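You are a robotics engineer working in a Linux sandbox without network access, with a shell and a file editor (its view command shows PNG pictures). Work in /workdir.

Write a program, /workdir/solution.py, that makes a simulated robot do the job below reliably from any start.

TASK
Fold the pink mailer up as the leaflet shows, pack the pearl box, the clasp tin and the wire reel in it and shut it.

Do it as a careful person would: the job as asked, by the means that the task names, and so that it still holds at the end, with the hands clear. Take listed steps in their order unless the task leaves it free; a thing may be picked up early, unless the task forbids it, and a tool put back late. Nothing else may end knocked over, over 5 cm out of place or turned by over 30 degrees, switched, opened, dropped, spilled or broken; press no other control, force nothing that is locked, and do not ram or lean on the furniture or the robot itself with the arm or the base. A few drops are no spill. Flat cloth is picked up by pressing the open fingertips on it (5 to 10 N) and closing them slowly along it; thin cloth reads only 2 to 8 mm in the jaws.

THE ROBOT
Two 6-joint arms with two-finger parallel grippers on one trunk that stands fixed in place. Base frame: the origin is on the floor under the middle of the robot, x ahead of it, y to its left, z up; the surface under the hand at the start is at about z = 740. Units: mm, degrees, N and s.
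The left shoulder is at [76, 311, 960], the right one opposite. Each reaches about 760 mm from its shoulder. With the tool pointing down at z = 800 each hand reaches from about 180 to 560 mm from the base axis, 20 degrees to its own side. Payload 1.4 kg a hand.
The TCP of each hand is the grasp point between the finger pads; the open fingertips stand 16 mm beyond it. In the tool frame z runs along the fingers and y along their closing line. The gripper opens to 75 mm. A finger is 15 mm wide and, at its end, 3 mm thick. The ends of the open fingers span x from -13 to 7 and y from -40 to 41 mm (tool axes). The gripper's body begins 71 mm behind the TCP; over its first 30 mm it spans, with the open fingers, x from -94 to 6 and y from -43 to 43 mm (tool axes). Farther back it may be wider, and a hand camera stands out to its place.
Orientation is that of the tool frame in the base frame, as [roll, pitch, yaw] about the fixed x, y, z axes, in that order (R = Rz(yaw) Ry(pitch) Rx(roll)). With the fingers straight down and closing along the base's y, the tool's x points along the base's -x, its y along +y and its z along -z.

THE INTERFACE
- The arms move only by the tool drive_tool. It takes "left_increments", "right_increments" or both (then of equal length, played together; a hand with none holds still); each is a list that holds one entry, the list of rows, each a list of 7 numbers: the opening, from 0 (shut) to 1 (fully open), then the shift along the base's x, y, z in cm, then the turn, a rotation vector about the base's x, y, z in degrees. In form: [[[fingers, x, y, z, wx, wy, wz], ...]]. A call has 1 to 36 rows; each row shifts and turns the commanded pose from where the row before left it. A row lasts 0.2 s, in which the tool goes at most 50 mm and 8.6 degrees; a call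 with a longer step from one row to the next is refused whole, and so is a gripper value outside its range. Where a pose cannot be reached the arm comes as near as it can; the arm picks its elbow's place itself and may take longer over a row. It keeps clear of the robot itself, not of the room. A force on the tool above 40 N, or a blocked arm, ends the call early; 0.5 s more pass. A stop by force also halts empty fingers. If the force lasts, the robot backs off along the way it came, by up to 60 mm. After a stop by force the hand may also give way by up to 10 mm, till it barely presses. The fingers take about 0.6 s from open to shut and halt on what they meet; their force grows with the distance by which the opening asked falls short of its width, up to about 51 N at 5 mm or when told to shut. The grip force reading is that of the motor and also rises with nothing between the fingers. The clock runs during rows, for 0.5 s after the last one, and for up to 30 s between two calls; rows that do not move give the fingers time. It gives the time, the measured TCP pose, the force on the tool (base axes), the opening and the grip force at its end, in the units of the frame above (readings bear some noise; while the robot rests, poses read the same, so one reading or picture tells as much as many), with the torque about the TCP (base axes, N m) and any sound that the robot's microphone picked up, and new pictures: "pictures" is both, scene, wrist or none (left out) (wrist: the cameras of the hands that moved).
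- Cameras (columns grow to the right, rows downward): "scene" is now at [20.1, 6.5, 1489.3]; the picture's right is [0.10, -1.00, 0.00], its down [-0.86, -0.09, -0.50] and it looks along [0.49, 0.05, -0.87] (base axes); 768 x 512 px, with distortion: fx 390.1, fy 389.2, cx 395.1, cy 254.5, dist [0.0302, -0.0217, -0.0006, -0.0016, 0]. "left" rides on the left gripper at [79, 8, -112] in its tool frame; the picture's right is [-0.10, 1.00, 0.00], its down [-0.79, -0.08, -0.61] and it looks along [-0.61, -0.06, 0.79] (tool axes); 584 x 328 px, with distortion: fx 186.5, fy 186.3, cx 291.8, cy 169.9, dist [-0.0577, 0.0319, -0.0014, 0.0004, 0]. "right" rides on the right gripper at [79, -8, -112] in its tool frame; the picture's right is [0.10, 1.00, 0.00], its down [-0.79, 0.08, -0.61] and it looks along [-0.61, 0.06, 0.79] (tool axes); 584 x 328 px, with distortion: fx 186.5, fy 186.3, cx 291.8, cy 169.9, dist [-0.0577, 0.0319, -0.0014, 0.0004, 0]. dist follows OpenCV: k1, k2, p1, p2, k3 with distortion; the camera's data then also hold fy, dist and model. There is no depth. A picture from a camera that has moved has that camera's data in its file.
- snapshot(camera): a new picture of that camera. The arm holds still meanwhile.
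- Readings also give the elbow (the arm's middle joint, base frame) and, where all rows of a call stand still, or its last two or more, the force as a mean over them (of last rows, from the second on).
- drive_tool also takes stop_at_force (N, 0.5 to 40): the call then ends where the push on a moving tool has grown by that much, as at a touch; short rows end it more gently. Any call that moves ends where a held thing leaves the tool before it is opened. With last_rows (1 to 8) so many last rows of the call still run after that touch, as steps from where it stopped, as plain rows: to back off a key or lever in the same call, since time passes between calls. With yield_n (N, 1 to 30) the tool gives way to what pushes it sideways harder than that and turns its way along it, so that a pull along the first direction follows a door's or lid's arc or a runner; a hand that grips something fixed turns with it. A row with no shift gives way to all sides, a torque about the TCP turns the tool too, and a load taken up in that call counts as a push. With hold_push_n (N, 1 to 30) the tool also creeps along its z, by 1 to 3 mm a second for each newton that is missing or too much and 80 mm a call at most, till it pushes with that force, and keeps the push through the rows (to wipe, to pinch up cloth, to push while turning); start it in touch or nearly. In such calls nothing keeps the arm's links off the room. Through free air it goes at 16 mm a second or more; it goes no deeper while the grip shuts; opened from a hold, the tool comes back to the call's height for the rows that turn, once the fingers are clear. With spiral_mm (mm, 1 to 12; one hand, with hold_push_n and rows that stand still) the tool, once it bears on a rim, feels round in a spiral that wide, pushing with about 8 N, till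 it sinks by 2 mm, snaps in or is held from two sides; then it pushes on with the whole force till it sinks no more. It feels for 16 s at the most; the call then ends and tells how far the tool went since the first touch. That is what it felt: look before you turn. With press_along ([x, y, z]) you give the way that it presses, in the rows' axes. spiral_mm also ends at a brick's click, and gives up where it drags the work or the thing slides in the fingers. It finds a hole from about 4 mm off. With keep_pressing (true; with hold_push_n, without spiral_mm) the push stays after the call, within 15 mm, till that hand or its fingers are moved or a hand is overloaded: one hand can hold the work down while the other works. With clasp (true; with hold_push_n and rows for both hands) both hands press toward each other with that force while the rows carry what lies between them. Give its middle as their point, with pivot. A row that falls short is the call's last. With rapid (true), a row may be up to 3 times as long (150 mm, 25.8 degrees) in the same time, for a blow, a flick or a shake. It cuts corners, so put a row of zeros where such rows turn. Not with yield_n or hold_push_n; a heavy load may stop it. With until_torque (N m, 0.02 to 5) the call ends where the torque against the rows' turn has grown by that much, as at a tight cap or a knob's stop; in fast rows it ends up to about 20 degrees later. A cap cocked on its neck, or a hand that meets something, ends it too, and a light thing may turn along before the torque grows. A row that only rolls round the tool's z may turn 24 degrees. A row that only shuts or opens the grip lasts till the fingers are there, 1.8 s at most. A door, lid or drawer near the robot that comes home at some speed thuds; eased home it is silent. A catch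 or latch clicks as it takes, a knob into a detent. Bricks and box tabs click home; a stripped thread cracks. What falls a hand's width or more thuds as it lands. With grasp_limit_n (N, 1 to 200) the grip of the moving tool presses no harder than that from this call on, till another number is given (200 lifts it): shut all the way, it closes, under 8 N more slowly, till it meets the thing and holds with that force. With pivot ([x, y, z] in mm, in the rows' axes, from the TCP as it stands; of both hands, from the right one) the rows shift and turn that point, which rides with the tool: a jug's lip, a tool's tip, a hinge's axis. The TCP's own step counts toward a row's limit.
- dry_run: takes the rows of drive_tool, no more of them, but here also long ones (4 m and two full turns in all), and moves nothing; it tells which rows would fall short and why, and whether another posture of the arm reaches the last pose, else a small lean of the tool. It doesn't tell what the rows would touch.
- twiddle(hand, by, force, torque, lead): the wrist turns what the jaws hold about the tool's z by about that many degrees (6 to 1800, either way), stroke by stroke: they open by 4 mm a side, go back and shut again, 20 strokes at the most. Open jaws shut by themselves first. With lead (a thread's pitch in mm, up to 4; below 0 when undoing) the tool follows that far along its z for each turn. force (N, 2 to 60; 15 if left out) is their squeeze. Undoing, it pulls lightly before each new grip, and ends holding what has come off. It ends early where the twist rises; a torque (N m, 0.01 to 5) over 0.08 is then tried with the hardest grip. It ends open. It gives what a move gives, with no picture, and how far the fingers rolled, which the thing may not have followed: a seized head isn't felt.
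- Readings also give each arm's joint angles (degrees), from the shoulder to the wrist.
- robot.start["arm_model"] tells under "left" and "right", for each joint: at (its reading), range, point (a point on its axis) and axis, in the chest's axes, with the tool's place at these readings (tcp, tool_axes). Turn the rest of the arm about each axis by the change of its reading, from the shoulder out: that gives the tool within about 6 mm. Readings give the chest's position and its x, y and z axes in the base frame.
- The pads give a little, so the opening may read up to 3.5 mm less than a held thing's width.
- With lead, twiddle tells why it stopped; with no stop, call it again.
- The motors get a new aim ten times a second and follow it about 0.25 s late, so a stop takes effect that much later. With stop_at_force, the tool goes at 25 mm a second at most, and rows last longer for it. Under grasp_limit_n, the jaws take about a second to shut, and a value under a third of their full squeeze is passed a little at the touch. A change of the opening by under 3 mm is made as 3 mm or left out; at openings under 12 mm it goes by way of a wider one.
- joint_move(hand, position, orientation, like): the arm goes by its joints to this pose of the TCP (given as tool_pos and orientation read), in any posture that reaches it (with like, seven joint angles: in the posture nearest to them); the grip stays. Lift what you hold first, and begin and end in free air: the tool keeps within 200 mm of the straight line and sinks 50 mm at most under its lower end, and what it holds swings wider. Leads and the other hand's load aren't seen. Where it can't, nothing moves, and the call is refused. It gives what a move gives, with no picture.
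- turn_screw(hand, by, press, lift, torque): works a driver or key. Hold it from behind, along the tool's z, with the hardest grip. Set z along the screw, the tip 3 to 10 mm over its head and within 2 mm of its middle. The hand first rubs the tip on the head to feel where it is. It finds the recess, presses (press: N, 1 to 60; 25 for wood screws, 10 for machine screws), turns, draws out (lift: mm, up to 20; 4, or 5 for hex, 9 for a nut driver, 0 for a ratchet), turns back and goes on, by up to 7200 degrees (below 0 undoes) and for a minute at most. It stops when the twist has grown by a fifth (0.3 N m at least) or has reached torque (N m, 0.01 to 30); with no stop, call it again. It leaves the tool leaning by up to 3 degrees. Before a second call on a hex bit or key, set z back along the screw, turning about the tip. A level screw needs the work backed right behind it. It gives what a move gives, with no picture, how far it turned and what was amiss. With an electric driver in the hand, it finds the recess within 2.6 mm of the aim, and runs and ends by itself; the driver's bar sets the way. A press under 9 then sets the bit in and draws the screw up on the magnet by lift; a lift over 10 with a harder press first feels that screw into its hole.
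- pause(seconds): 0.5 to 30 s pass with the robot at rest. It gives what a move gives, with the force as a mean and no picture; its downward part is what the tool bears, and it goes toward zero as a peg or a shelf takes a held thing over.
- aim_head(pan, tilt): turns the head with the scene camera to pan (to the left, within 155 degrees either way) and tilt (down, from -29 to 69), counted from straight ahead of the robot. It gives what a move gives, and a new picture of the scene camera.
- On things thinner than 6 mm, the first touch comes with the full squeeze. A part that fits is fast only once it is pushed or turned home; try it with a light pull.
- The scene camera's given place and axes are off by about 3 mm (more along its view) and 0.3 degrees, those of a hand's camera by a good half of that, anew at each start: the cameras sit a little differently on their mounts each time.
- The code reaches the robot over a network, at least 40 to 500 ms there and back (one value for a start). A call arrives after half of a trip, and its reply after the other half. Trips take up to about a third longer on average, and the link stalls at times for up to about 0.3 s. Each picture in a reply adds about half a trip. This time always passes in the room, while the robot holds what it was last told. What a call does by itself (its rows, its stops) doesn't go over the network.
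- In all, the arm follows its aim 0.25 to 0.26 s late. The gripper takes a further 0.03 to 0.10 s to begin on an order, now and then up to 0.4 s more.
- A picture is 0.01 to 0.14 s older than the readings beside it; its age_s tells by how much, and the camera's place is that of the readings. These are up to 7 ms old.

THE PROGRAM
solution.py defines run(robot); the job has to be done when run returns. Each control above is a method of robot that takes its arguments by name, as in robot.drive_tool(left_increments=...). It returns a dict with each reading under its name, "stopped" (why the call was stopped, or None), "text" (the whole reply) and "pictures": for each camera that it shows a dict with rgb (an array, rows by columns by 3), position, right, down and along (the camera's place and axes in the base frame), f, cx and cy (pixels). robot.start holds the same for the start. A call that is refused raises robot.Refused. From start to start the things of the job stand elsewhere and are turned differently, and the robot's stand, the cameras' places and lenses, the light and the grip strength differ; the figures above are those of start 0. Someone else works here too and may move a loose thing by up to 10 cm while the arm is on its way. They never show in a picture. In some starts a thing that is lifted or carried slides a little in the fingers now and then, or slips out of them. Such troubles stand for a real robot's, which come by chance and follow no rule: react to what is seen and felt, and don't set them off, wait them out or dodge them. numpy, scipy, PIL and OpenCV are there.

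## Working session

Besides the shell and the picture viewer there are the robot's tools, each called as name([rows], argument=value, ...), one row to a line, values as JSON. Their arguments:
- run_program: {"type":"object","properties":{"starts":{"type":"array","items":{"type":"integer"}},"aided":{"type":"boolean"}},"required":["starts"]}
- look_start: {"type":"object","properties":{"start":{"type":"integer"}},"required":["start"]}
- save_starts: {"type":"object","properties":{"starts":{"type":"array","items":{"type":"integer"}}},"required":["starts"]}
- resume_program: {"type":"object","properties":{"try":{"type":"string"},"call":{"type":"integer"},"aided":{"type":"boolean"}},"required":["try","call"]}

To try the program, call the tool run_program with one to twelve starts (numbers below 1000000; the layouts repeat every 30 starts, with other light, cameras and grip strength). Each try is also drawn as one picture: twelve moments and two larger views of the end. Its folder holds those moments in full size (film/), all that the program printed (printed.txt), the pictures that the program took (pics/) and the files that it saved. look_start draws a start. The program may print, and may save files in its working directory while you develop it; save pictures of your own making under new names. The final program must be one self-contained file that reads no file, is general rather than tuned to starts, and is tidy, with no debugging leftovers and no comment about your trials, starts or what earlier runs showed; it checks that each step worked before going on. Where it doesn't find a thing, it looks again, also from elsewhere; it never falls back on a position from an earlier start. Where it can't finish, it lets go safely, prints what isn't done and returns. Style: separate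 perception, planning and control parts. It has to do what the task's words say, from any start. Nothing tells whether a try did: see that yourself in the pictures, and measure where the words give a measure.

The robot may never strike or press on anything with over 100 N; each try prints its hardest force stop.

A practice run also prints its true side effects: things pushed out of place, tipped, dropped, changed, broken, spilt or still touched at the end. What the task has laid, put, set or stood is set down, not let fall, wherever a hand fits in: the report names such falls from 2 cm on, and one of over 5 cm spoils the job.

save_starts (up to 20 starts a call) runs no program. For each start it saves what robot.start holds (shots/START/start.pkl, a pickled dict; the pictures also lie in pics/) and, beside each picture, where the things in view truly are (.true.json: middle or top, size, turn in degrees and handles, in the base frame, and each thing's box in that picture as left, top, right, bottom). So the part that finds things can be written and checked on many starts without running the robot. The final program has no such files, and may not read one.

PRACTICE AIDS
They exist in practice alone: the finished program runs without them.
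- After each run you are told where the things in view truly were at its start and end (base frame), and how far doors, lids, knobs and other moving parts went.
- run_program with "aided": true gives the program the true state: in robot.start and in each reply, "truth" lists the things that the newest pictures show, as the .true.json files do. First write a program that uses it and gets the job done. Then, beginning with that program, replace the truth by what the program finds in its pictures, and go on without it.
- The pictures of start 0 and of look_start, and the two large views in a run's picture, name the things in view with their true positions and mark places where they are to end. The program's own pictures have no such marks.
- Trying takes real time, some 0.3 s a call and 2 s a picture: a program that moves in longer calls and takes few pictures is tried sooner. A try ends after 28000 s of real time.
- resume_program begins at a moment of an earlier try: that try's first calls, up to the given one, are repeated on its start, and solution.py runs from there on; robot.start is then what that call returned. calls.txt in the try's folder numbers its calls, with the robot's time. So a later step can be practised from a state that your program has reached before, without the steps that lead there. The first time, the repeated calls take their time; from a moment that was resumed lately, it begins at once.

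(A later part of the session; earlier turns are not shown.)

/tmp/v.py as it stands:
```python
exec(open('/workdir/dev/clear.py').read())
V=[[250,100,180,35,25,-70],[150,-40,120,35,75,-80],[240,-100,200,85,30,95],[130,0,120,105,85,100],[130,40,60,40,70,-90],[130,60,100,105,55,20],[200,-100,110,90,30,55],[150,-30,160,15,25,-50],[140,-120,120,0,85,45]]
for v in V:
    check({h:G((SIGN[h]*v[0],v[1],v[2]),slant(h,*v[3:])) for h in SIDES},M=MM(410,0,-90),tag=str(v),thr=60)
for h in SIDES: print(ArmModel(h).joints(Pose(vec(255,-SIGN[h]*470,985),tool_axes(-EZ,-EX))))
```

run_program(starts=[60,61,62,63,64,65,66,67], aided=true)

```text
start 60: the program ran to its end; ended at 1381 s after 627 calls; force stops 0; side effects: none; picture: runs/143_start60/film.png
truly, at the start (base frame, mm): pink mailer middle [439.0, -56.0, 741.0], turned -143.0 degrees; pearl box middle [451.0, 373.0, 748.0], turned -125.0 degrees; pink mailer inside top [441.0, -59.0, 743.0], turned -143.0 degrees; clasp tin middle [552.0, 259.0, 748.0], turned -92.0 degrees; wire reel middle [483.0, -372.0, 748.0], turned -82.0 degrees; pink mailer right wall top middle [308.0, -156.0, 741.0], turned to -0.0 degrees (shut 90.0, open 0.0); pink mailer right outer wall middle [335.0, -135.0, 741.0], turned to -0.0 degrees (shut 90.0, open 0.0); pink mailer right inner wall middle [281.0, -177.0, 741.0], turned to -0.0 degrees (shut 90.0, open 0.0); pink mailer right front ear middle [291.0, -60.0, 741.0], turned to -0.0 degrees (shut 90.0, open 0.0); pink mailer right back ear middle [396.0, -198.0, 741.0], turned to 0.0 degrees (shut 90.0, open 0.0); pink mailer front wall middle [385.0, 13.0, 741.0], turned to 0.0 degrees (shut 90.0, open 0.0); pink mailer back wall middle [492.0, -126.0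, 741.0], turned to -0.0 degrees (shut 90.0, open 0.0); pink mailer right lid wing middle [457.0, -262.0, 741.0], turned to 0.0 degrees (shut 90.0, open 0.0); pink mailer left front ear middle [481.0, 86.0, 741.0], turned to -0.0 degrees (shut 90.0, open 0.0); pink mailer lid middle [545.0, -195.0, 741.0], turned to -0.0 degrees (shut 90.0, open 0.0); pink mailer left outer wall middle [542.0, 23.0, 741.0], turned to -0.0 degrees (shut 90.0, open 0.0)
truly, at the end (base frame, mm): pink mailer right wall top middle [407.0, -152.0, 805.0], turned to 83.1 degrees (shut 90.0, open 0.0); pink mailer right outer wall middle [406.0, -155.0, 773.0], turned to 89.6 degrees (shut 90.0, open 0.0); pink mailer right inner wall middle [408.0, -148.0, 774.0], turned to 96.2 degrees (shut 90.0, open 0.0)
truly, parts that move: pink mailer right wall top turns from 90 (shut) to 0 (open) degrees: -0 at the start, -0.1 to 99.3 on the way, 83.1 at the end; pink mailer right outer wall turns from 90 (shut) to 0 (open) degrees: -0 at the start, -0.2 to 90.4 on the way, 89.6 at the end; pink mailer right inner wall turns from 90 (shut) to 0 (open) degrees: -0 at the start, -0.2 to 106.9 on the way, 96.2 at the end; pink mailer right front ear turns from 90 (shut) to 0 (open) degrees: -0 at the start, -24.1 to 170.2 on the way, 89.5 at the end; pink mailer right back ear turns from 90 (shut) to 0 (open) degrees: 0 at the start, -69.5 to 153.8 on the way, 89.5 at the end; pink mailer front wall turns from 90 (shut) to 0 (open) degrees: 0 at the start, 0 to 145.1 on the way, 89.2 at the end; pink mailer back wall turns from 90 (shut) to 0 (open) degrees: -0 at the start, -0.1 to 158.5 on the way, 91.2 at the end; pink mailer right lid wing turns from 90 (shut) to 0 (open) degrees: 0 at the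 start, -14.6 to 89.9 on the way, 89 at the end
 setback 17 check_grip the item is not in the jaws
 ! 431 snap_tabs heard: click, click
 ! 462 snap_tabs heard: click, click
 ! 578 tuck_in left hand out of reach, approached as far as the arm can: row 1 (row 1: joint 4 at its end (1 is at the should
 setback 578 tuck_in a pose is out of reach
 redo 588 tuck does not go in lid 39/40 tuck 60/60
 ! 601 tuck_in stopped in row 3 (right hand): the held thing left the tool; the commanded pose is now the measured one
DONE calls 627 t 1381 cpu 68

start 61: the program ran to its end; ended at 1530 s after 686 calls; force stops 0; side effects: none; picture: runs/143_start61/film.png
truly, at the start (base frame, mm): pink mailer middle [311.0, -32.0, 741.0], turned -104.0 degrees; pearl box middle [287.0, 280.0, 748.0], turned -44.0 degrees; pink mailer inside top [315.0, -33.0, 743.0], turned -104.0 degrees; clasp tin middle [491.0, 281.0, 748.0], turned 100.0 degrees; wire reel middle [413.0, -388.0, 748.0], turned 118.0 degrees; pink mailer left wall top middle [352.0, 128.0, 741.0], turned to 0.0 degrees (shut 90.0, open 0.0); pink mailer left inner wall middle [360.0, 161.0, 741.0], turned to 0.0 degrees (shut 90.0, open 0.0); pink mailer left outer wall middle [343.0, 94.0, 741.0], turned to -0.0 degrees (shut 90.0, open 0.0); pink mailer left front ear middle [257.0, 105.0, 741.0], turned to -0.0 degrees (shut 90.0, open 0.0); pink mailer right outer wall middle [280.0, -158.0, 741.0], turned to -0.0 degrees (shut 90.0, open 0.0); pink mailer back wall middle [397.0, -54.0, 741.0], turned to -0.0 degrees (shut 90.0, open 0.0); pink mailer right back ear middle [366.0, -170.0, 741.0], turned to 0.0 degrees (shut 90.0, open 0.0); pink mailer right wall top middle [271.0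, -192.0, 741.0], turned to 0.0 degrees (shut 90.0, open 0.0); pink mailer front wall middle [226.0, -11.0, 741.0], turned to 0.0 degrees (shut 90.0, open 0.0); pink mailer right front ear middle [198.0, -127.0, 741.0], turned to -0.0 degrees (shut 90.0, open 0.0); pink mailer left back ear middle [425.0, 63.0, 741.0], turned to 0.0 degrees (shut 90.0, open 0.0)
truly, at the end (base frame, mm): pink mailer middle [482.0, 2.0, 741.0], turned -77.0 degrees; pearl box middle [478.0, 5.0, 751.0], turned 11.0 degrees; pink mailer inside top [486.0, 3.0, 743.0], turned -77.0 degrees; pink mailer left wall top middle [461.0, 95.0, 805.0], turned to 83.0 degrees (shut 90.0, open 0.0); pink mailer left lid wing middle [458.0, 87.0, 803.0], turned to 88.5 degrees (shut 90.0, open 0.0); pink mailer left outer wall middle [460.0, 98.0, 773.0], turned to 89.6 degrees (shut 90.0, open 0.0); pink mailer right wall top middle [503.0, -91.0, 805.0], turned to 84.4 degrees (shut 90.0, open 0.0); pink mailer right lid wing middle [496.0, -84.0, 803.0], turned to 88.5 degrees (shut 90.0, open 0.0); pink mailer tuck flap middle [417.0, -12.0, 825.0], turned to 66.7 degrees (shut 90.0, open 0.0); pink mailer right outer wall middle [504.0, -94.0, 773.0], turned to 89.6 degrees (shut 90.0, open 0.0); pink mailer lid middle [486.0, 3.0, 825.0], turned to 67.0 degrees (shut 90.0, open 0.0); pink mailer front wall middle [427.0, -10.0, 773.0], turned to 90.7 degrees (shut 90.0, open 0.0); pink mailer back wall middle [536.0, 15.0, 773.0], turned to 91.2 degrees (shut 90.0, open 0.0); leaflet middle [769.0, -23.0, 873.0], turned -89.0 degrees
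truly, parts that move: pink mailer left wall top turns from 90 (shut) to 0 (open) degrees: 0 at the start, -0.2 to 99.2 on the way, 83 at the end; pink mailer left inner wall turns from 90 (shut) to 0 (open) degrees: 0 at the start, -0.1 to 109.1 on the way, 96.3 at the end; pink mailer left outer wall turns from 90 (shut) to 0 (open) degrees: -0 at the start, -0.2 to 90.4 on the way, 89.6 at the end; pink mailer left front ear turns from 90 (shut) to 0 (open) degrees: -0 at the start, -27.3 to 170 on the way, 89.5 at the end; pink mailer right outer wall turns from 90 (shut) to 0 (open) degrees: -0 at the start, -0.2 to 90.4 on the way, 89.6 at the end; pink mailer back wall turns from 90 (shut) to 0 (open) degrees: -0 at the start, -0.1 to 153.9 on the way, 91.2 at the end; pink mailer right back ear turns from 90 (shut) to 0 (open) degrees: 0 at the start, -54.5 to 151.3 on the way, 89.5 at the end; pink mailer right wall top turns from 90 (shut) to 0 (open) degrees: 0 at the start, -0.2 to 99 on the way, 84.4 at the end
 redo 102 front wall stays flat FW 16/16
 ! 453 snap_tabs heard: click, click
 ! 488 snap_tabs heard: click, click
 redo 631 tuck does not go in lid 46/50 tuck 73/67
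 redo 658 tuck does not go in lid 54/57 tuck 72/67
 redo 686 tuck does not go in lid 64/67 tuck 68/67
 redo 686 tuck does not go in lid 64/67 tuck 68/67
FAILED step 10 686 Failure('the tuck does not go in')
calls 686 t 1529 cpu 66

start 62: the program ran to its end; ended at 1633 s after 679 calls; force stops 0; side effects: none; picture: runs/143_start62/film.png
truly, at the start (base frame, mm): pink mailer middle [440.0, -151.0, 741.0], turned 79.0 degrees; pearl box middle [343.0, 224.0, 748.0], turned 34.0 degrees; pink mailer inside top [436.0, -150.0, 743.0], turned 79.0 degrees; clasp tin middle [603.0, 267.0, 748.0], turned -155.0 degrees; wire reel middle [497.0, -429.0, 748.0], turned 131.0 degrees; pink mailer left back ear middle [332.0, -253.0, 741.0], turned to 0.0 degrees (shut 90.0, open 0.0); pink mailer left lid wing middle [247.0, -227.0, 741.0], turned to 0.0 degrees (shut 90.0, open 0.0); pink mailer back wall middle [353.0, -135.0, 741.0], turned to -0.0 degrees (shut 90.0, open 0.0); pink mailer left outer wall middle [416.0, -279.0, 741.0], turned to -0.0 degrees (shut 90.0, open 0.0); pink mailer lid middle [268.0, -119.0, 741.0], turned to -0.0 degrees (shut 90.0, open 0.0); pink mailer left wall top middle [409.0, -313.0, 741.0], turned to 0.0 degrees (shut 90.0, open 0.0); pink mailer right lid wing middle [288.0, -10.0, 741.0], turned to 0.0 degrees (shut 90.0, open 0.0); pink mailer left inner wall middle [403.0, -347.0, 741.0], turned to 0.0 degrees (shut 90.0, open 0.0); pink mailer tuck flap middle [187.0, -103.0, 741.0], turned to -0.0 degrees (shut 90.0, open 0.0); pink mailer right back ear middle [377.0, -17.0, 741.0], turned to 0.0 degrees (shut 90.0, open 0.0); pink mailer left front ear middle [503.0, -285.0, 741.0], turned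 to -0.0 degrees (shut 90.0, open 0.0)
truly, at the end (base frame, mm): 
truly, parts that move: pink mailer left back ear turns from 90 (shut) to 0 (open) degrees: 0 at the start, -69.9 to 153.4 on the way, 89.5 at the end; pink mailer left lid wing turns from 90 (shut) to 0 (open) degrees: 0 at the start, 0 to 91.4 on the way, 89 at the end; pink mailer back wall turns from 90 (shut) to 0 (open) degrees: -0 at the start, -0.1 to 158.5 on the way, 91.2 at the end; pink mailer left outer wall turns from 90 (shut) to 0 (open) degrees: -0 at the start, -0.1 to 90.4 on the way, 89.6 at the end; pink mailer lid turns from 90 (shut) to 0 (open) degrees: -0 at the start, -39.4 to 91.2 on the way, 91.2 at the end; pink mailer left wall top turns from 90 (shut) to 0 (open) degrees: 0 at the start, -0.1 to 98.2 on the way, 83.4 at the end; pink mailer right lid wing turns from 90 (shut) to 0 (open) degrees: 0 at the start, -15.5 to 90.9 on the way, 89 at the end; pink mailer left inner wall turns from 90 (shut) to 0 (open) degrees: 0 at the start, 0 to 111.1 on the way, 95.9 at the end
 redo 104 front wall stays flat FW 11/13
 ! 239 hold_down stopped in row 3 (left hand): the arm was blocked (hand on something outside); the commanded pose is now the m
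 setback 239 hold_down stopped in row 3 (left hand): the arm was blocked (hand on s
 redo 249 back wall does not stay up BW 49/50 lid -0/-1 LBE -1/0 RBE 1/0 RLW 2/2 FW 22/22
 ! 487 snap_tabs heard: click, click
 ! 521 snap_tabs heard: click, click
 setback 562 pick the item has been moved
DONE calls 679 t 1633 cpu 74

start 63: the program ran to its end; ended at 1440 s after 712 calls; force stops 0; side effects: none; picture: runs/143_start63/film.png
truly, at the start (base frame, mm): pink mailer middle [360.0, 81.0, 741.0], turned -101.0 degrees; pearl box middle [483.0, 365.0, 748.0], turned 34.0 degrees; pink mailer inside top [364.0, 81.0, 743.0], turned -101.0 degrees; clasp tin middle [375.0, 390.0, 748.0], turned -152.0 degrees; wire reel middle [511.0, -336.0, 748.0], turned -61.0 degrees; pink mailer left inner wall middle [396.0, 277.0, 741.0], turned to 0.0 degrees (shut 90.0, open 0.0); pink mailer left wall top middle [390.0, 244.0, 741.0], turned to 0.0 degrees (shut 90.0, open 0.0); pink mailer left outer wall middle [384.0, 209.0, 741.0], turned to -0.0 degrees (shut 90.0, open 0.0); pink mailer left front ear middle [296.0, 215.0, 741.0], turned to -0.0 degrees (shut 90.0, open 0.0); pink mailer left back ear middle [467.0, 184.0, 741.0], turned to 0.0 degrees (shut 90.0, open 0.0); pink mailer right front ear middle [253.0, -21.0, 741.0], turned to -0.0 degrees (shut 90.0, open 0.0); pink mailer right outer wall middle [336.0, -46.0, 741.0], turned to -0.0 degrees (shut 90.0, open 0.0); pink mailer right wall top middle [330.0, -81.0, 741.0], turned to 0.0 degrees (shut 90.0, open 0.0); pink mailer right inner wall middle [323.0, -114.0, 741.0], turned to 0.0 degrees (shut 90.0, open 0.0); pink mailer front wall middle [273.0, 98.0, 741.0], turned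 to 0.0 degrees (shut 90.0, open 0.0); pink mailer right back ear middle [423.0, -52.0, 741.0], turned to 0.0 degrees (shut 90.0, open 0.0)
truly, at the end (base frame, mm): 
truly, parts that move: pink mailer left inner wall turns from 90 (shut) to 0 (open) degrees: 0 at the start, 0 to 111.6 on the way, 98.1 at the end; pink mailer left wall top turns from 90 (shut) to 0 (open) degrees: 0 at the start, -0.5 to 98.6 on the way, 81.2 at the end; pink mailer left outer wall turns from 90 (shut) to 0 (open) degrees: -0 at the start, -0.1 to 90.4 on the way, 89.6 at the end; pink mailer left front ear turns from 90 (shut) to 0 (open) degrees: -0 at the start, -23.7 to 167.6 on the way, 89.5 at the end; pink mailer left back ear turns from 90 (shut) to 0 (open) degrees: 0 at the start, -46.9 to 154.1 on the way, 89.5 at the end; pink mailer right front ear turns from 90 (shut) to 0 (open) degrees: -0 at the start, -23.7 to 169.5 on the way, 89.5 at the end; pink mailer right outer wall turns from 90 (shut) to 0 (open) degrees: -0 at the start, -0.1 to 90.3 on the way, 89.6 at the end; pink mailer right wall top turns from 90 (shut) to 0 (open) degrees: 0 at the start, -0.2 to 99.2 on the way, 83.6 at the end
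 ! 477 snap_tabs stopped in row 2 (left hand): the held thing left the tool; the commanded pose is now the measured one
 ! 487 snap_tabs heard: click, click
 ! 522 snap_tabs stopped in row 2 (right hand): the held thing left the tool; the commanded pose is now the measured one
 ! 525 snap_tabs heard: click, click
 setback 568 pick the item has been moved
 redo 676 tuck does not go in lid 46/48 tuck 73/70
DONE calls 712 t 1440 cpu 66

start 64: the program ran to its end; ended at 1524 s after 623 calls; force stops 0; side effects: none; picture: runs/143_start64/film.png
truly, at the start (base frame, mm): pink mailer middle [412.0, 240.0, 741.0], turned -83.0 degrees; pearl box middle [485.0, 560.0, 748.0], turned 31.0 degrees; pink mailer inside top [416.0, 240.0, 743.0], turned -83.0 degrees; clasp tin middle [618.0, 470.0, 748.0], turned 13.0 degrees; wire reel middle [597.0, -83.0, 748.0], turned -99.0 degrees; pink mailer right front ear middle [340.0, 111.0, 741.0], turned to -0.0 degrees (shut 90.0, open 0.0); pink mailer left inner wall middle [389.0, 438.0, 741.0], turned to 0.0 degrees (shut 90.0, open 0.0); pink mailer left front ear middle [313.0, 349.0, 741.0], turned to -0.0 degrees (shut 90.0, open 0.0); pink mailer left wall top middle [393.0, 404.0, 741.0], turned to 0.0 degrees (shut 90.0, open 0.0); pink mailer left outer wall middle [397.0, 369.0, 741.0], turned to -0.0 degrees (shut 90.0, open 0.0); pink mailer right inner wall middle [435.0, 42.0, 741.0], turned to 0.0 degrees (shut 90.0, open 0.0); pink mailer right wall top middle [431.0, 76.0, 741.0], turned to 0.0 degrees (shut 90.0, open 0.0); pink mailer right outer wall middle [427.0, 111.0, 741.0], turned to -0.0 degrees (shut 90.0, open 0.0); pink mailer front wall middle [325.0, 230.0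, 741.0], turned to 0.0 degrees (shut 90.0, open 0.0); pink mailer left back ear middle [485.0, 369.0, 741.0], turned to 0.0 degrees (shut 90.0, open 0.0); pink mailer right back ear middle [512.0, 131.0, 741.0], turned to 0.0 degrees (shut 90.0, open 0.0)
truly, at the end (base frame, mm): 
truly, parts that move: pink mailer right front ear turns from 90 (shut) to 0 (open) degrees: -0 at the start, -21.9 to 168.2 on the way, 89.5 at the end; pink mailer left inner wall turns from 90 (shut) to 0 (open) degrees: 0 at the start, -0.1 to 109.9 on the way, 97.4 at the end; pink mailer left front ear turns from 90 (shut) to 0 (open) degrees: -0 at the start, -21.9 to 170.2 on the way, 89.5 at the end; pink mailer left wall top turns from 90 (shut) to 0 (open) degrees: 0 at the start, -0.1 to 98.9 on the way, 81.9 at the end; pink mailer left outer wall turns from 90 (shut) to 0 (open) degrees: -0 at the start, -0.1 to 90.4 on the way, 89.6 at the end; pink mailer right inner wall turns from 90 (shut) to 0 (open) degrees: 0 at the start, 0 to 105.9 on the way, 97.5 at the end; pink mailer right wall top turns from 90 (shut) to 0 (open) degrees: 0 at the start, -0.3 to 99.2 on the way, 81.8 at the end; pink mailer right outer wall turns from 90 (shut) to 0 (open) degrees: -0 at the start, -0.1 to 90.4 on the way, 89.6 at the end
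 ! 420 snap_tabs heard: click, click
 ! 451 snap_tabs heard: click, click
 setback 496 pick the item has been moved
DONE calls 623 t 1524 cpu 68

start 65: the program ran to its end; ended at 1435 s after 647 calls; force stops 0; side effects: none; picture: runs/143_start65/film.png
truly, at the start (base frame, mm): pink mailer middle [428.0, 73.0, 741.0], turned -102.0 degrees; pearl box middle [369.0, 349.0, 748.0], turned -110.0 degrees; pink mailer inside top [432.0, 72.0, 743.0], turned -102.0 degrees; clasp tin middle [556.0, 449.0, 748.0], turned 139.0 degrees; wire reel middle [525.0, -235.0, 748.0], turned 157.0 degrees; pink mailer right front ear middle [317.0, -26.0, 741.0], turned to -0.0 degrees (shut 90.0, open 0.0); pink mailer right outer wall middle [400.0, -54.0, 741.0], turned to -0.0 degrees (shut 90.0, open 0.0); pink mailer right wall top middle [392.0, -89.0, 741.0], turned to 0.0 degrees (shut 90.0, open 0.0); pink mailer front wall middle [342.0, 91.0, 741.0], turned to 0.0 degrees (shut 90.0, open 0.0); pink mailer right inner wall middle [385.0, -122.0, 741.0], turned to 0.0 degrees (shut 90.0, open 0.0); pink mailer left front ear middle [369.0, 208.0, 741.0], turned to -0.0 degrees (shut 90.0, open 0.0); pink mailer right back ear middle [487.0, -63.0, 741.0], turned to 0.0 degrees (shut 90.0, open 0.0); pink mailer left wall top middle [463.0, 234.0, 741.0], turned to 0.0 degrees (shut 90.0, open 0.0); pink mailer left outer wall middle [456.0, 200.0, 741.0], turned to -0.0 degrees (shut 90.0, open 0.0); pink mailer left inner wall middle [470.0, 267.0, 741.0], turned to 0.0 degrees (shut 90.0, open 0.0); pink mailer back wall middle [514.0, 54.0, 741.0], turned to -0.0 degrees (shut 90.0, open 0.0)
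truly, at the end (base frame, mm): 
truly, parts that move: pink mailer right front ear turns from 90 (shut) to 0 (open) degrees: -0 at the start, -27.2 to 169.6 on the way, 89.5 at the end; pink mailer right outer wall turns from 90 (shut) to 0 (open) degrees: -0 at the start, -0.1 to 90.4 on the way, 89.6 at the end; pink mailer right wall top turns from 90 (shut) to 0 (open) degrees: 0 at the start, -0.1 to 99.3 on the way, 82.8 at the end; pink mailer front wall turns from 90 (shut) to 0 (open) degrees: 0 at the start, 0 to 146.2 on the way, 89.2 at the end; pink mailer right inner wall turns from 90 (shut) to 0 (open) degrees: 0 at the start, -0.1 to 108.4 on the way, 96.5 at the end; pink mailer left front ear turns from 90 (shut) to 0 (open) degrees: -0 at the start, -27.2 to 166 on the way, 89.5 at the end; pink mailer right back ear turns from 90 (shut) to 0 (open) degrees: 0 at the start, -59 to 154.7 on the way, 89.5 at the end; pink mailer left wall top turns from 90 (shut) to 0 (open) degrees: 0 at the start, 0 to 98.9 on the way, 82.6 at the end
 redo 133 right lid wing stays flat RLW 15/19
 ! 423 snap_tabs heard: click, click
 ! 457 snap_tabs heard: click, click
 setback 500 pick the item has been moved
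 ! 605 tuck_in stopped in row 8 (right hand): the held thing left the tool; the commanded pose is now the measured one
 redo 613 tuck does not go in lid 31/34 tuck 66/65
DONE calls 647 t 1435 cpu 65

start 66: the program ran to its end; ended at 1492 s after 672 calls; force stops 0; side effects: none; picture: runs/143_start66/film.png
truly, at the start (base frame, mm): pink mailer middle [442.0, 131.0, 741.0], turned -94.0 degrees; pearl box middle [610.0, 354.0, 748.0], turned 77.0 degrees; pink mailer inside top [446.0, 131.0, 743.0], turned -94.0 degrees; clasp tin middle [655.0, 447.0, 748.0], turned 164.0 degrees; wire reel middle [647.0, -354.0, 748.0], turned 41.0 degrees; pink mailer right front ear middle [347.0, 17.0, 741.0], turned to -0.0 degrees (shut 90.0, open 0.0); pink mailer right inner wall middle [428.0, -68.0, 741.0], turned to 0.0 degrees (shut 90.0, open 0.0); pink mailer right wall top middle [431.0, -34.0, 741.0], turned to 0.0 degrees (shut 90.0, open 0.0); pink mailer right outer wall middle [433.0, 1.0, 741.0], turned to -0.0 degrees (shut 90.0, open 0.0); pink mailer front wall middle [354.0, 137.0, 741.0], turned to -0.0 degrees (shut 90.0, open 0.0); pink mailer right back ear middle [520.0, 5.0, 741.0], turned to 0.0 degrees (shut 90.0, open 0.0); pink mailer back wall middle [530.0, 125.0, 741.0], turned to -0.0 degrees (shut 90.0, open 0.0); pink mailer left inner wall middle [455.0, 329.0, 741.0], turned to 0.0 degrees (shut 90.0, open 0.0); pink mailer left front ear middle [364.0, 256.0, 741.0], turned to -0.0 degrees (shut 90.0, open 0.0); pink mailer right lid wing middle [609.0, 9.0, 741.0], turned to 0.0 degrees (shut 90.0, open 0.0); pink mailer left wall top middle [453.0, 295.0, 741.0], turned to 0.0 degrees (shut 90.0,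 open 0.0)
truly, at the end (base frame, mm): 
truly, parts that move: pink mailer right front ear turns from 90 (shut) to 0 (open) degrees: -0 at the start, -24.3 to 168.6 on the way, 89.5 at the end; pink mailer right inner wall turns from 90 (shut) to 0 (open) degrees: 0 at the start, 0 to 108.4 on the way, 97.4 at the end; pink mailer right wall top turns from 90 (shut) to 0 (open) degrees: 0 at the start, -0.4 to 99.2 on the way, 82 at the end; pink mailer right outer wall turns from 90 (shut) to 0 (open) degrees: -0 at the start, -0.1 to 90.4 on the way, 89.6 at the end; pink mailer front wall turns from 90 (shut) to 0 (open) degrees: -0 at the start, -0 to 145.2 on the way, 89.2 at the end; pink mailer right back ear turns from 90 (shut) to 0 (open) degrees: 0 at the start, -62.1 to 156.7 on the way, 89.5 at the end; pink mailer back wall turns from 90 (shut) to 0 (open) degrees: -0 at the start, -0.1 to 156.2 on the way, 91.2 at the end; pink mailer left inner wall turns from 90 (shut) to 0 (open) degrees: 0 at the start, 0 to 110.8 on the way, 97.5 at the end
 ! 447 snap_tabs heard: click, click
 ! 481 snap_tabs heard: click, click
 setback 525 pick the item has been moved
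 redo 636 tuck does not go in lid 43/46 tuck 77/72
DONE calls 672 t 1492 cpu 67

start 67: the program ran to its end; ended at 1402 s after 668 calls; force stops 0; side effects: none; picture: runs/143_start67/film.png
truly, at the start (base frame, mm): pink mailer middle [490.0, 75.0, 741.0], turned -165.0 degrees; pearl box middle [447.0, 506.0, 748.0], turned 77.0 degrees; pink mailer inside top [491.0, 71.0, 743.0], turned -165.0 degrees; clasp tin middle [643.0, 252.0, 748.0], turned 59.0 degrees; wire reel middle [436.0, -293.0, 748.0], turned 53.0 degrees; pink mailer right front ear middle [352.0, 129.0, 741.0], turned to -0.0 degrees (shut 90.0, open 0.0); pink mailer right inner wall middle [297.0, 25.0, 741.0], turned to -0.0 degrees (shut 90.0, open 0.0); pink mailer right wall top middle [330.0, 33.0, 741.0], turned to -0.0 degrees (shut 90.0, open 0.0); pink mailer front wall middle [468.0, 160.0, 741.0], turned to 0.0 degrees (shut 90.0, open 0.0); pink mailer right back ear middle [396.0, -39.0, 741.0], turned to 0.0 degrees (shut 90.0, open 0.0); pink mailer right outer wall middle [364.0, 42.0, 741.0], turned to -0.0 degrees (shut 90.0, open 0.0); pink mailer right lid wing middle [428.0, -122.0, 741.0], turned to 0.0 degrees (shut 90.0, open 0.0); pink mailer left front ear middle [584.0, 190.0, 741.0], turned to -0.0 degrees (shut 90.0, open 0.0); pink mailer back wall middle [512.0, -10.0, 741.0], turned to -0.0 degrees (shut 90.0, open 0.0); pink mailer lid middle [534.0, -93.0, 741.0], turned to -0.0 degrees (shut 90.0, open 0.0); pink mailer tuck flap middle [555.0, -174.0, 741.0], turned to -0.0 degrees (shut 90.0, open 0.0)
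truly, at the end (base frame, mm): 
truly, parts that move: pink mailer right front ear turns from 90 (shut) to 0 (open) degrees: -0 at the start, -21.4 to 171.4 on the way, 89.5 at the end; pink mailer right inner wall turns from 90 (shut) to 0 (open) degrees: -0 at the start, -0.1 to 108.6 on the way, 97.5 at the end; pink mailer right wall top turns from 90 (shut) to 0 (open) degrees: -0 at the start, -0.3 to 99.3 on the way, 81.9 at the end; pink mailer front wall turns from 90 (shut) to 0 (open) degrees: 0 at the start, 0 to 144.1 on the way, 89.2 at the end; pink mailer right back ear turns from 90 (shut) to 0 (open) degrees: 0 at the start, -64.3 to 152.7 on the way, 89.5 at the end; pink mailer right outer wall turns from 90 (shut) to 0 (open) degrees: -0 at the start, -0.1 to 90.4 on the way, 89.6 at the end; pink mailer right lid wing turns from 90 (shut) to 0 (open) degrees: 0 at the start, -16.4 to 90.5 on the way, 89 at the end; pink mailer left front ear turns from 90 (shut) to 0 (open) degrees: -0 at the start, -21.4 to 170.3 on the way, 89.5 at the end
 ! 478 snap_tabs heard: click, click
 ! 512 snap_tabs heard: click, click
DONE calls 668 t 1402 cpu 66
```

```bash
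cd /workdir && sed -n '/^def lid_lean/,$p' src/e_planning.py; cat dev/tk.py; cat dev/tk2.py; cat dev/xt.py
```

```text
def lid_lean(mailer):
    """How far the lid is lowered, as if the back wall stood as it does in TRAY."""
    return mailer.angles["lid"] + mailer.angles["back wall"] - TRAY["back wall"]


def lid_poses(lean, tuck=0.0, wing=88.0):
    angles = {"lid": lean, "tuck": tuck, "left lid wing": wing, "right lid wing": wing}
    return Mailer(None).folded({**TRAY, **angles}).placements()


def front_wall_grip(side, gap=0.0):
    return reach(side, 42, -57, 40, 90, 44).opened(gap)


def curling(lean, tuck, gap=0.0, loaded=False):
    """The right jaws on the tuck's corner."""
    poses = lid_poses(lean, tuck)
    lid = poses["lid"]
    jaws = poses["tuck"] @ Pose(vec(62, 267, 0), tool_axes(-vec(sin(68), cos(68), 0), vec(-cos(68), sin(68), 0)))
    moment = 4.3 * (tuck - 0.6 * max(0, tuck - 12)) - 4.5 * (lean + 0.6 * max(0, -lean - 12))
    return Goal(jaws, gap, -lid.R[:, 2] * moment / 109.5 * loaded, jaws.inverse().apply(lid.apply(vec(10, 229, 0))))


def way_onto_tuck(lean, tuck):
    """For a lid that leans back out of reach, the jaws stay short of it and open wider."""
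    short = np.clip((-lean - 10) / 2, 0, 9)
    start = curling(lean + short, tuck, 38 + 4 * short)
    entry = start.backed(75).pose
    return [Goal(entry.turned(-7 * EZ, entry.p), start.gap), start]


def wing_grip(side, wing, lean, gap=0.0, down=0.0):
    """The jaws on a wing, far enough out for the inner finger to pass the curled tuck."""
    s = SIGN[side]
    jaws = Pose(vec(s * 129, 196, 0), tool_axes(vec(-s * cos(43), -sin(43), 0), vec(s, -1, 0)))
    return Goal(lid_poses(lean, wing=wing)[side + " lid wing"] @ jaws, gap, -down * EZ)


def folding_wing(side, wing, lean, frame):
    """In the robot's frame: the jaws fold a wing square to the lid, and take the box to WORK_PLACE."""
    return [wing_grip(side, wing + share * (WING_IN - wing), np.interp(share, (0, 0.3, 0.7, 1), (lean, 0, 3, 11)),
                      down=1).seen_from(frame.towards(WORK_PLACE, share)) for share in np.linspace(0, 1, 7)[1:]]


def on_ridge(lean, down=0.0):
    """The half open right jaws over the tuck's crease, which cannot slip out from between them."""
    point = lid_poses(lean)["lid"].apply(vec(15, 229, -CARD / 2))
    return Goal(Pose(point + vec(0, -1, np.interp(lean, (35, 60), (3, -3))), slant(RIGHT, 88, 56)), 22, -down * EZ)


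def backstop():
    """The left finger's flank behind the back wall, to keep the box from sliding away."""
    spot = reach(LEFT, 32, HALF_DEPTH + 6, 48, 96, 34, 30)
    return Hold(LEFT, spot, [spot.shifted(-140, 10, 55), spot.shifted(-70, 12, 15), spot.shifted(y=10)])


def astride_ridge(lean, tuck, down=0.0, inward=0.0, wide=False):
    """The right jaws across the tuck's crease, one on the tuck and one on the lid."""
    poses = lid_poses(lean, tuck)
    front = poses["tuck"].apply(vec(-12, 270, -CARD / 2))
    span = poses["lid"].apply(vec(-12, 173, -CARD / 2)) - front
    gap, tilt = (74, -10) if wide else (np.linalg.norm(span), np.degrees(np.arctan2(span[2], span[1])))
    axes = turn(EX * tilt) @ slant(RIGHT, 90, 56)
    middle = front + vec(0, cos(tilt), sin(tilt)) * gap / 2 - 2 * axes[:, 2]
    return Goal(Pose(middle, axes), gap, vec(0, inward, -down))


def tucking(lean, tuck):
    """The jaws curl the tuck in behind the front wall while they lower the lid."""
    high = min(lean + 3, 56)
    return [astride_ridge(lean + 3, tuck + 10, 1, 0.4, True), astride_ridge(max(high, 44), 86, 2, 0.9, True)] + [
        astride_ridge(max(high, angle), *stage) for angle, *stage in
        ((48, 94, 2.3, 1.5), (50, 106, 2.7, 2.2), (51, 118, 3, 2.7), (60, 118, 3.8, 1.7), (70, 114, 4.4, 1.1))]


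def off_tuck(lean, down=0.0):
    """One of the open jaws keeps the lid down, and the other has let the tuck spring to the front wall."""
    axes, gap = turn(EX * 7) @ slant(RIGHT, 90, 56), 72
    spot = lid_poses(lean)["lid"].apply(vec(-12, 173, -CARD / 2))
    return Goal(Pose(spot - vec(0, cos(7), sin(7)) * gap / 2 - 2 * axes[:, 2], axes), gap, -down * EZ)


def on_lid(lean, down=0.0):
    point = lid_poses(lean)["lid"].apply(vec(0, 211.5, -CARD / 2))
    return Goal(Pose(point + 3 * EZ, slant(RIGHT, 70, 68)), 0, -down * EZ)


# ---- The things to be packed --------------------------------------------------------

OPEN_GAP = 68.0


@dataclass
class Grasp:
    """In the robot's frame: a way to take an item, and how awkward it is."""
    pose: Pose
    elevation: float
    cost: float


def around_item(spot, axes, floor):
    """The fingertips' pose when the jaws are round the middle of an item."""
    return Pose(vec(spot[0], spot[1], floor + ITEM_HEIGHT / 2) + 5 * axes[:, 2], axes)


def packing_elevation(item):
    return 74 if item.round else 57


def plan_grasp(model, item, elevations=(90, 82, 74, 66, 57, 50, 45), leans=(0, -6, 6, -12, 12)):
    """The easiest grasp of an item as it lies, or None. The jaws square up a box that is askew."""
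    if item.round:
        turns = [(heading_from(model, item.pose.p) + by, 0.05 * abs(by)) for by in range(-90, 91, 30)]
    else:
        turns = [(yaw_of(item.pose) + end + by, 0.9 * abs(by)) for end in (0, 180) for by in range(-24, 25, 12)]
    grasps = []
    for (heading, cost), elevation, lean in product(turns, elevations, leans):
        axes = turn(lean * vec(cos(heading), sin(heading), 0)) @ pointing(heading, elevation)
        pose = around_item(item.pose.p, axes, TABLE_Z + 0.45 * abs(lean))
        room = 8 + min(ease(model, pose), ease(model, pose.shifted(60 * EZ)))
        if room > 0:
            cost += 2 * abs(lean) + 0.1 * abs(elevation - 70) + 2 * max(0, 15 - room)
            grasps.append(Grasp(pose, elevation, cost))
    return min(grasps, key=lambda grasp: grasp.cost, default=None)


def plan_packing_grasp(model, item):
    """A grasp that leaves the item level when the hand reaches into the box."""
    return plan_grasp(model, item, [packing_elevation(item)], [0])


def packing_hands(items):
    """The round things go to one end of the box each, and the other one between them."""
    round_ones = sorted((item for item in items if item.round), key=lambda item: -item.pose.p[1])
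    return {**{item.name: LEFT if item.pose.p[1] > 0 else RIGHT for item in items},
            **{item.name: side for item, side in zip(round_ones, SIDES)}}


def packing_way(side, item):
    """The way into the box, past the standing lid, down to the item's place."""
    if item.round:
        axes = turn(EX * 11) @ slant(side, 90, packing_elevation(item))
        place = around_item((SIGN[side] * (item.width / 2 + 29), 2), axes, CARD + 4.4)
    else:
        place = around_item((0, 5), slant(side, 0, packing_elevation(item)), CARD)
    return [Goal(place).shifted(SIGN[side] * outward - place.p[0] * (outward > 0), y, z) for outward, y, z in
            ((250, -40, 60), (160, -35, 85), (0, -25, 85), (0, -6, 55), (0, 0, 18), (0, 0, 1))]


def working_area(mailer, table):
    """In the robot's frame: the part of the table that the mailer or a hand will sweep."""
    frames = slide_frames(mailer, square_place(table), table, count=16) + [lifting_place(table), WORK_PLACE]
    points = [mailer.placed(frame).corners() for frame in frames]
    points.append(WORK_PLACE.apply(list(product((-365, 365), (-150, 110), [0]))))
    return cv2.convexHull(np.vstack(points)[:, :2].astype(np.float32))


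def room_from(area, point):
    return -cv2.pointPolygonTest(area, (float(point[0]), float(point[1])), True)


def plan_parking(model, item, others, area, table):
    """In the robot's frame: the best spot outside the working area to set an item down, or None."""
    spots = []
    for spot in table_grid(np.arange(280, 620, 20.0), np.arange(-560, 561, 20.0)).reshape(-1, 3):
        room = min([room_from(area, spot) - 55] + [np.linalg.norm(spot - other.pose.p) - 95 for other in others])
        if room > 0 and table.holds(spot, 45):
            pose = around_item(spot, pointing(heading_from(model, spot), packing_elevation(item)), TABLE_Z)
            comfort = min(ease(model, pose), ease(model, pose.shifted(60 * EZ)))
            if comfort > 4:
                spots.append((np.linalg.norm(spot - item.pose.p) - 8 * min(comfort, 16) - min(room, 25), spot))
    return min(spots, key=lambda entry: entry[0])[1] if spots else None


exec(open('/workdir/dev/v.py').read().split("if __name__")[0])
for d in sorted(glob.glob('/workdir/runs/1[3-9]*/log.pkl')):
    name=d.split('/')[-2]
    if int(name[:3])<int(sys.argv[1]): continue
    L=pickle.load(open(d,'rb')); E=[e for e in L['log'] if e['where']=='tuck_in' and 'left_tool_pos' in e['r']]
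    if not E: continue
    n0=E[0]['n']; lk=[l for l in L['looks'] if l['n']<=n0][-1]; m=thaw(lk['after']); tr=[e for e in L['log'] if e['n']==lk['n']][0]
    o=f"{name} lean {lid_lean(m):.0f} BW {m.angles['back wall']:.0f}/{tr['ang']['back wall']:.0f} lid {m.angles['lid']:.0f}/{tr['ang']['lid']:.0f} tuck {m.angles['tuck']:.0f}/{tr['ang']['tuck']:.0f} |"
    seq=[]
    for e in E:
        if e['n']>n0+20: break
        F=thaw(e['frame']); H=hand_of(e,RIGHT); t=F.inverse()@H.tip; g=thaw(e['goal'][RIGHT]).seen_from(F.inverse())
        if np.linalg.norm(g.force)>0: d_=t.p-g.pose.p; seq.append(f"{d_[1]:.0f},{d_[2]:.0f}")
    nx=[l for l in L['looks'] if l['n']>n0][0]; t2=[e for e in L['log'] if e['n']==nx['n']][0]
    print(o,' '.join(seq),f"| dx {t2['raw']['centre'][0]-tr['raw']['centre'][0]:.0f} lid {t2['ang']['lid']:.0f} tuck {t2['ang']['tuck']:.0f}")
exec(open('/workdir/dev/v.py').read().split("if __name__")[0])
L=load(sys.argv[1])['log']; last=None
for e in L:
    if e['where'] not in('tuck_in','attempt'): continue
    if 'left_tool_pos' in e['r'] and e['call']!='snapshot': last=e; continue
    if last is None or 'scene' not in e['r']['pictures']: continue
    H=hand_of(last,RIGHT); F0=thaw(last['frame']); g=thaw(last['goal'][RIGHT]).seen_from(F0.inverse()); t0=F0.inverse()@H.tip
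    if t0.p[0]>40 or t0.p[2]>150: continue
    F=on_table(*e['raw']['centre'][:2],e['raw']['yaw']); t=F.inverse()@H.tip; P=Mailer(None).folded({k:e['ang'][k] for k in('back wall','lid','tuck')}).placements()
    j=sorted([t.apply(vec(0,s*H.gap/2,0)) for s in(-1,1)],key=lambda p:p[1]); a=P['tuck'].inverse().apply(j[0]); b=P['lid'].inverse().apply(j[1]); tip=P['tuck'].apply(vec(0,286,0)); d=t0.p-g.pose.p
    tw=turn_vector(t0.R@g.pose.R.T)
    print(f"{last['n']} g{H.gap:.0f} e({d[1]:.0f},{d[2]:.0f}) tw{tw[0]:.0f} box{(F0.inverse().apply(F.p))[1]:.0f} t{e['raw']['tilt']} lid{e['ang']['lid']:.0f} tuck{e['ang']['tuck']:.0f} A({a[1]-229:.0f},{-a[2]:.0f}) B({229-b[1]:.0f},{-b[2]:.0f}) tip({tip[1]:.0f},{tip[2]:.0f})"); last=None

def go(job):
    job.look({"lid": 36, "tuck": 62, "left lid wing": 87, "right lid wing": 87})
    job.work(job.tuck_in, {"lid": 63, "tuck": 105}, lambda: lid_lean(job.mailer) > 52 and job.angles["tuck"] > 85, "the tuck does not go in")
```

```bash
cd /workdir && cat src/f_control.py
```

```text
# ======================================================================================
# Control
# ======================================================================================

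class Hand:
    """State of one arm: what it was last told and what it last read."""

    MOST_LAG, MOST_TWIST = 91.0, 17.3    # aimed farther off than this, an arm counts as blocked

    def __init__(self, side, reply):
        self.side = side
        self.model = ArmModel(side)
        self.read(reply)
        self.aim, self.trim = self.q.copy(), np.zeros(6)
        self.goal = Goal(self.tip, self.gap)

    def read(self, reply):
        orientation = Rotation.from_euler("xyz", reply[self.side + "_orientation"], degrees=True)
        self.tcp = Pose(vec(*reply[self.side + "_tool_pos"]), orientation.as_matrix())
        self.q = self.model.read_joints(self.tcp)
        self.gap = min(reply[self.side + "_finger_gap"], FULL_GAP)
        self.force = -vec(*reply[self.side + "_force"])
        self.torque = -1000 * vec(*reply[self.side + "_wrist_torque"])

    @property
    def tip(self):
        return self.model.tip(self.q - UNSEEN_FLEX * (self.aim - self.q))

    def forget_aim(self, loaded=False):
        """After a stop the arm is aimed where it stands; after falling short, where its load shows."""
        slopes = self.model.jacobian(self.q, self.tcp.p)
        wind_up = (np.degrees(slopes[:3].T @ self.force) + slopes[3:].T @ self.torque) / JOINT_STIFFNESS
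        self.aim, self.trim = self.q + wind_up * loaded, np.zeros(6)
        self.goal = Goal(self.tip, self.goal.gap)

    def strain(self, q, aim):
        """The lag of an arm at q behind an aim, as a share of what is allowed."""
        lag = self.model.read_tcp(q).inverse() @ self.model.read_tcp(aim)
        return max(np.linalg.norm(lag.p) / self.MOST_LAG, np.linalg.norm(turn_vector(lag.R)) / self.MOST_TWIST)

    def aim_for(self, goal, trim=0.0):
        """The joint aims at which the arm rests at the goal with the goal's force."""
        q = self.model.joints(goal.pose)
        lead = trim + (1 + UNSEEN_FLEX) * self.model.wind_up(q, goal.force, goal.pose.apply(goal.contact))
        return np.clip(q + lead / max(1.0, self.strain(q, q + lead)), JOINT_LOW + 2, JOINT_HIGH - 2)


class Motion:
    """Moves the two soft arms along goals for their true fingertips."""

    ROW_TIME, MAX_ROWS = 0.2, 36

    def __init__(self, robot):
        self.robot = robot
        self.hands = {side: Hand(side, robot.start) for side in SIDES}
        self.reply, self.clicks = robot.start, 0

    def __getitem__(self, side):
        return self.hands[side]

    def _rows(self, hand, aims):
        """Rows of drive_tool that lead through these (joint aim, gap) pairs."""
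        rows, before = [], hand.model.read_tcp(hand.aim)
        for q, gap in aims:
            after = hand.model.read_tcp(q)
            shift, spin = after.p - before.p, turn_vector(after.R @ before.R.T)
            parts = int(max(np.linalg.norm(shift) / 48, np.linalg.norm(spin) / 8.4)) + 1
            rows += [[float(v) for v in (gap / FULL_GAP, *shift / parts / 10, *spin / parts)]] * parts
            before = after
        return rows

    def _read(self):
        for hand in self.hands.values():
            hand.read(self.reply)
        self.clicks += (self.reply.get("heard") or "").count("click")

    def wait(self, seconds):
        self.reply = self.robot.pause(seconds=seconds)
        self._read()

    def _play(self, aims, rest=0, **options):
        rows = {side: self._rows(self[side], aims[side]) for side in aims}
        count = max(len(r) for r in rows.values()) + rest
        for side, r in rows.items():
            r += [[r[-1][0]] + [0.0] * 6] * (count - len(r))
            self[side].aim = aims[side][-1][0]
        for first in range(0, count, self.MAX_ROWS):
            self.reply = self.robot.drive_tool(
                **{side + "_increments": [r[first:first + self.MAX_ROWS]] for side, r in rows.items()},
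                **options)
            self._read()
            stopped = self.reply["stopped"]
            if stopped and "left the tool" in stopped:
                return self._go_on(aims, first + int(re.search(r"\d+", stopped)[0]), rest, **options)
            halted = [side for side in SIDES if stopped or side + " hand out of reach" in self.reply["text"]]
            for side in halted:
                self[side].forget_aim(loaded=not stopped)
            if halted:
                raise Setback(stopped or "a pose is out of reach")

    def _go_on(self, aims, done, rest, **options):
        """Card that springs away from the fingers stops the robot; this takes up the rest of the way."""
        remaining = {}
        for side, hand in self.hands.items():
            path = aims.get(side, [(hand.aim, hand.goal.gap)])
            remaining[side], hand.aim = path[min(done, len(path) - 1):], hand.q
        self._play(remaining, rest, **options)

    def move(self, paths, speed=120.0, rest=0, keep_trim=False, **options):
        """Leads the hands along straight lines through lists of goals, in step with each other."""
        stages = {side: [] for side in paths}
        for index in range(max(len(goals) for goals in paths.values())):
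            legs = {side: (self[side].goal, goals[min(index, len(goals) - 1)]) for side, goals in paths.items()}
            count = int(max(a.distance(b) for a, b in legs.values()) / (speed * self.ROW_TIME)) + 1
            for side, (a, b) in legs.items():
                stages[side] += [a.towards(b, (k + 1) / count) for k in range(count)]
                self[side].goal = b
        aims = {}
        for side, goals in stages.items():
            hand, old_trim = self[side], self[side].trim
            if not keep_trim:
                last_leg = hand.aim_for(goals[-1]) - (hand.aim_for(goals[-3]) if len(goals) > 2 else hand.aim - old_trim)
                hand.trim = JOINT_FRICTION * np.tanh(last_leg / 0.5)
            trims = np.linspace(old_trim, hand.trim, len(goals) + 1)[1:]
            aims[side] = [(hand.aim_for(goal, trim), goal.gap) for goal, trim in zip(goals, trims)]
        self._play(aims, rest, **options)

    def travel(self, goals, **options):
        """Takes the hands through free air to one goal each, joint by joint."""
        for _ in range(3):
            self._swing(goals, **options)
            astray = [side for side in goals if np.abs(self[side].aim - self[side].q).max() > 1.2]
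            for side in astray:
                self[side].forget_aim()
            if not astray:
                return

    def _swing(self, goals, **options):
        ends = {side: self[side].aim_for(goal) for side, goal in goals.items()}
        count = int(max(np.linalg.norm((ends[side] - self[side].aim) * vec(1.4, 1.4, 1.3, 1.2, 1, 1))
                        for side in goals) / 7) + 2
        shares = np.linspace(0, 1, count + 1)[1:]
        shares = (shares + shares ** 2 * (3 - 2 * shares)) / 2
        aims = {}
        for side, goal in goals.items():
            hand, way = self[side], ends[side] - self[side].aim
            hand.goal, hand.trim = goal, JOINT_FRICTION * np.tanh(way / 0.5)
            aims[side] = [(hand.aim + s * (way + hand.trim), goal.gap) for s in shares]
        self._play(aims, **options)

    def settle(self, *sides, tolerance=1.2, tries=3, ignore=None):
        """Trims the aims till the fingertips are at their goals, but for the direction `ignore`."""
        for _ in range(tries):
            aims = {}
            for side in sides:
                hand = self[side]
                tip, goal = hand.tip, hand.goal.pose
                miss, twist = goal.p - tip.p, turn_vector(goal.R @ tip.R.T)
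                if ignore is not None:
                    miss = miss - ignore * (miss @ ignore)
                step = hand.model.joints(Pose(tip.p + miss, goal.R)) - hand.model.joints(tip)
                step /= max(1.0, np.abs(step).max() / 4)
                if (max(np.linalg.norm(miss), np.linalg.norm(twist)) > tolerance
                        and hand.strain(hand.q, hand.aim + step) < 1.06):
                    hand.trim = hand.trim + step
                    aims[side] = [(hand.aim + step / 2, hand.goal.gap), (hand.aim + step, hand.goal.gap)]
            if not aims:
                return
            self._play(aims)

    def land(self, side, goal):
        """Goes the last bit from where the hand truly is, making up for its sag."""
        hand = self[side]
        hand.goal = replace(hand.goal, pose=hand.tip)
        hand.trim = hand.aim - hand.aim_for(hand.goal)
        self.move({side: [goal]}, speed=30, keep_trim=True)

    def set_gap(self, gaps, limit=None):
        """Opens or shuts the fingers where the hands stand, and waits for them."""
        for side, gap in gaps.items():
            self[side].goal = replace(self[side].goal, gap=gap)
        options = {} if limit is None else {"grasp_limit_n": limit}
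        self._play({side: [(self[side].aim, gap)] for side, gap in gaps.items()}, rest=3, **options)


class Hands:
    """Both hands at work on the mailer, with goals given in its frame."""

    STUCK = 22.0

    def __init__(self, motion):
        self.motion, self.frame, self.hold = motion, WORK_PLACE, None

    def tip(self, side):
        return self.frame.inverse() @ self.motion[side].tip

    def move_both(self, paths, **options):
        self.motion.move({side: [goal.seen_from(self.frame) for goal in goals]
                          for side, goals in paths.items()}, **options)

    def move(self, side, goals, **options):
        self.move_both({side: goals}, **options)

    def travel(self, goals):
        self.motion.travel({side: goal.seen_from(self.frame) for side, goal in goals.items()})

    def approach(self, side, way, tolerance=2.0):
        """Travels to the first goal of a way and follows the rest of it."""
        self.travel({side: way[0]})
        self.move(side, way[1:])
        self.motion.settle(side, tolerance=tolerance)

    def rest(self, place, sides=SIDES):
        """Takes to their resting places those hands that are not there yet."""
        goals = {side: place(side).opened(self.motion[side].goal.gap) for side in sides
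                 if np.linalg.norm(self.motion[side].tip.p - place(side).pose.p) > 20}
        if goals:
            self.motion.travel(goals)

    def bear_on(self, side, goal):
        """Touches down gently before it presses with the goal's force."""
        self.move(side, [goal.pushing(2 * unit(goal.force))], speed=30, keep_trim=True)
        self.move(side, [goal], speed=70, keep_trim=True)

    def press_down(self, hold):
        """Lands the hand that hovers at the start of the hold's way."""
        self.move(hold.side, hold.way[1:])
        self.motion.settle(hold.side, tolerance=2)
        self.hold = hold
        self.bear_on(hold.side, hold.goal)

    def push(self, goals, **options):
        """Moves the free hand, with the holding one braced against its force, unless it sticks."""
        holder, side = self.hold.side, OTHER[self.hold.side]
        for part in np.array_split(goals, (len(goals) + 2) // 3):
            self.move_both({side: part, holder: [bracing(self.hold, goal) for goal in part]}, **options)
            if np.linalg.norm(self.tip(side).p - part[-1].pose.p) > self.STUCK:
                raise Setback("the card does not give way")

    def push_harder(self, side, progress, enough, step=0.7, most=15):
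        """Adds to a hand's force bit by bit, till the card has yielded enough or is about to."""
        hand, before = self.motion[side], progress(self.tip(side))
        for _ in np.arange(0, most, step):
            now = progress(self.tip(side))
            if now + 1.5 * (now - before) > enough:
                return
            harder, before = hand.goal.pushing(hand.goal.force + step * unit(hand.goal.force)), now
            self.motion.move({side: [harder]}, keep_trim=True, rest=5)

    def let_go(self):
        hold, self.hold = self.hold, None
        slack = Goal(Pose(self.tip(hold.side).p, hold.goal.pose.R))
        self.move(hold.side, [slack, slack.opened(hold.way[-1].gap)], speed=100, rest=2)
        self.move(hold.side, hold.way[::-1], speed=100)

    def withdraw(self):
        """After a setback: eases off, draws the hands back the way that they point, and rests them."""
        holder = self.hold and self.hold.side
        for side in sorted(SIDES, key=lambda s: s == holder):
            hand = self.motion[side]
            slack = Goal(hand.tip, min(FULL_GAP, hand.gap + 14) * (hand.gap > 1))
            with suppress(Setback):
                if side == holder:
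                    self.let_go()
                elif np.linalg.norm(slack.pose.p - self.frame.p) < 400:
                    self.motion.move({side: [slack]}, rest=2)
                    self.motion.move({side: [slack.backed(25).shifted(z=5), slack.backed(75).shifted(z=30)]})
            with suppress(Setback):
                self.rest(gate, [side])
```

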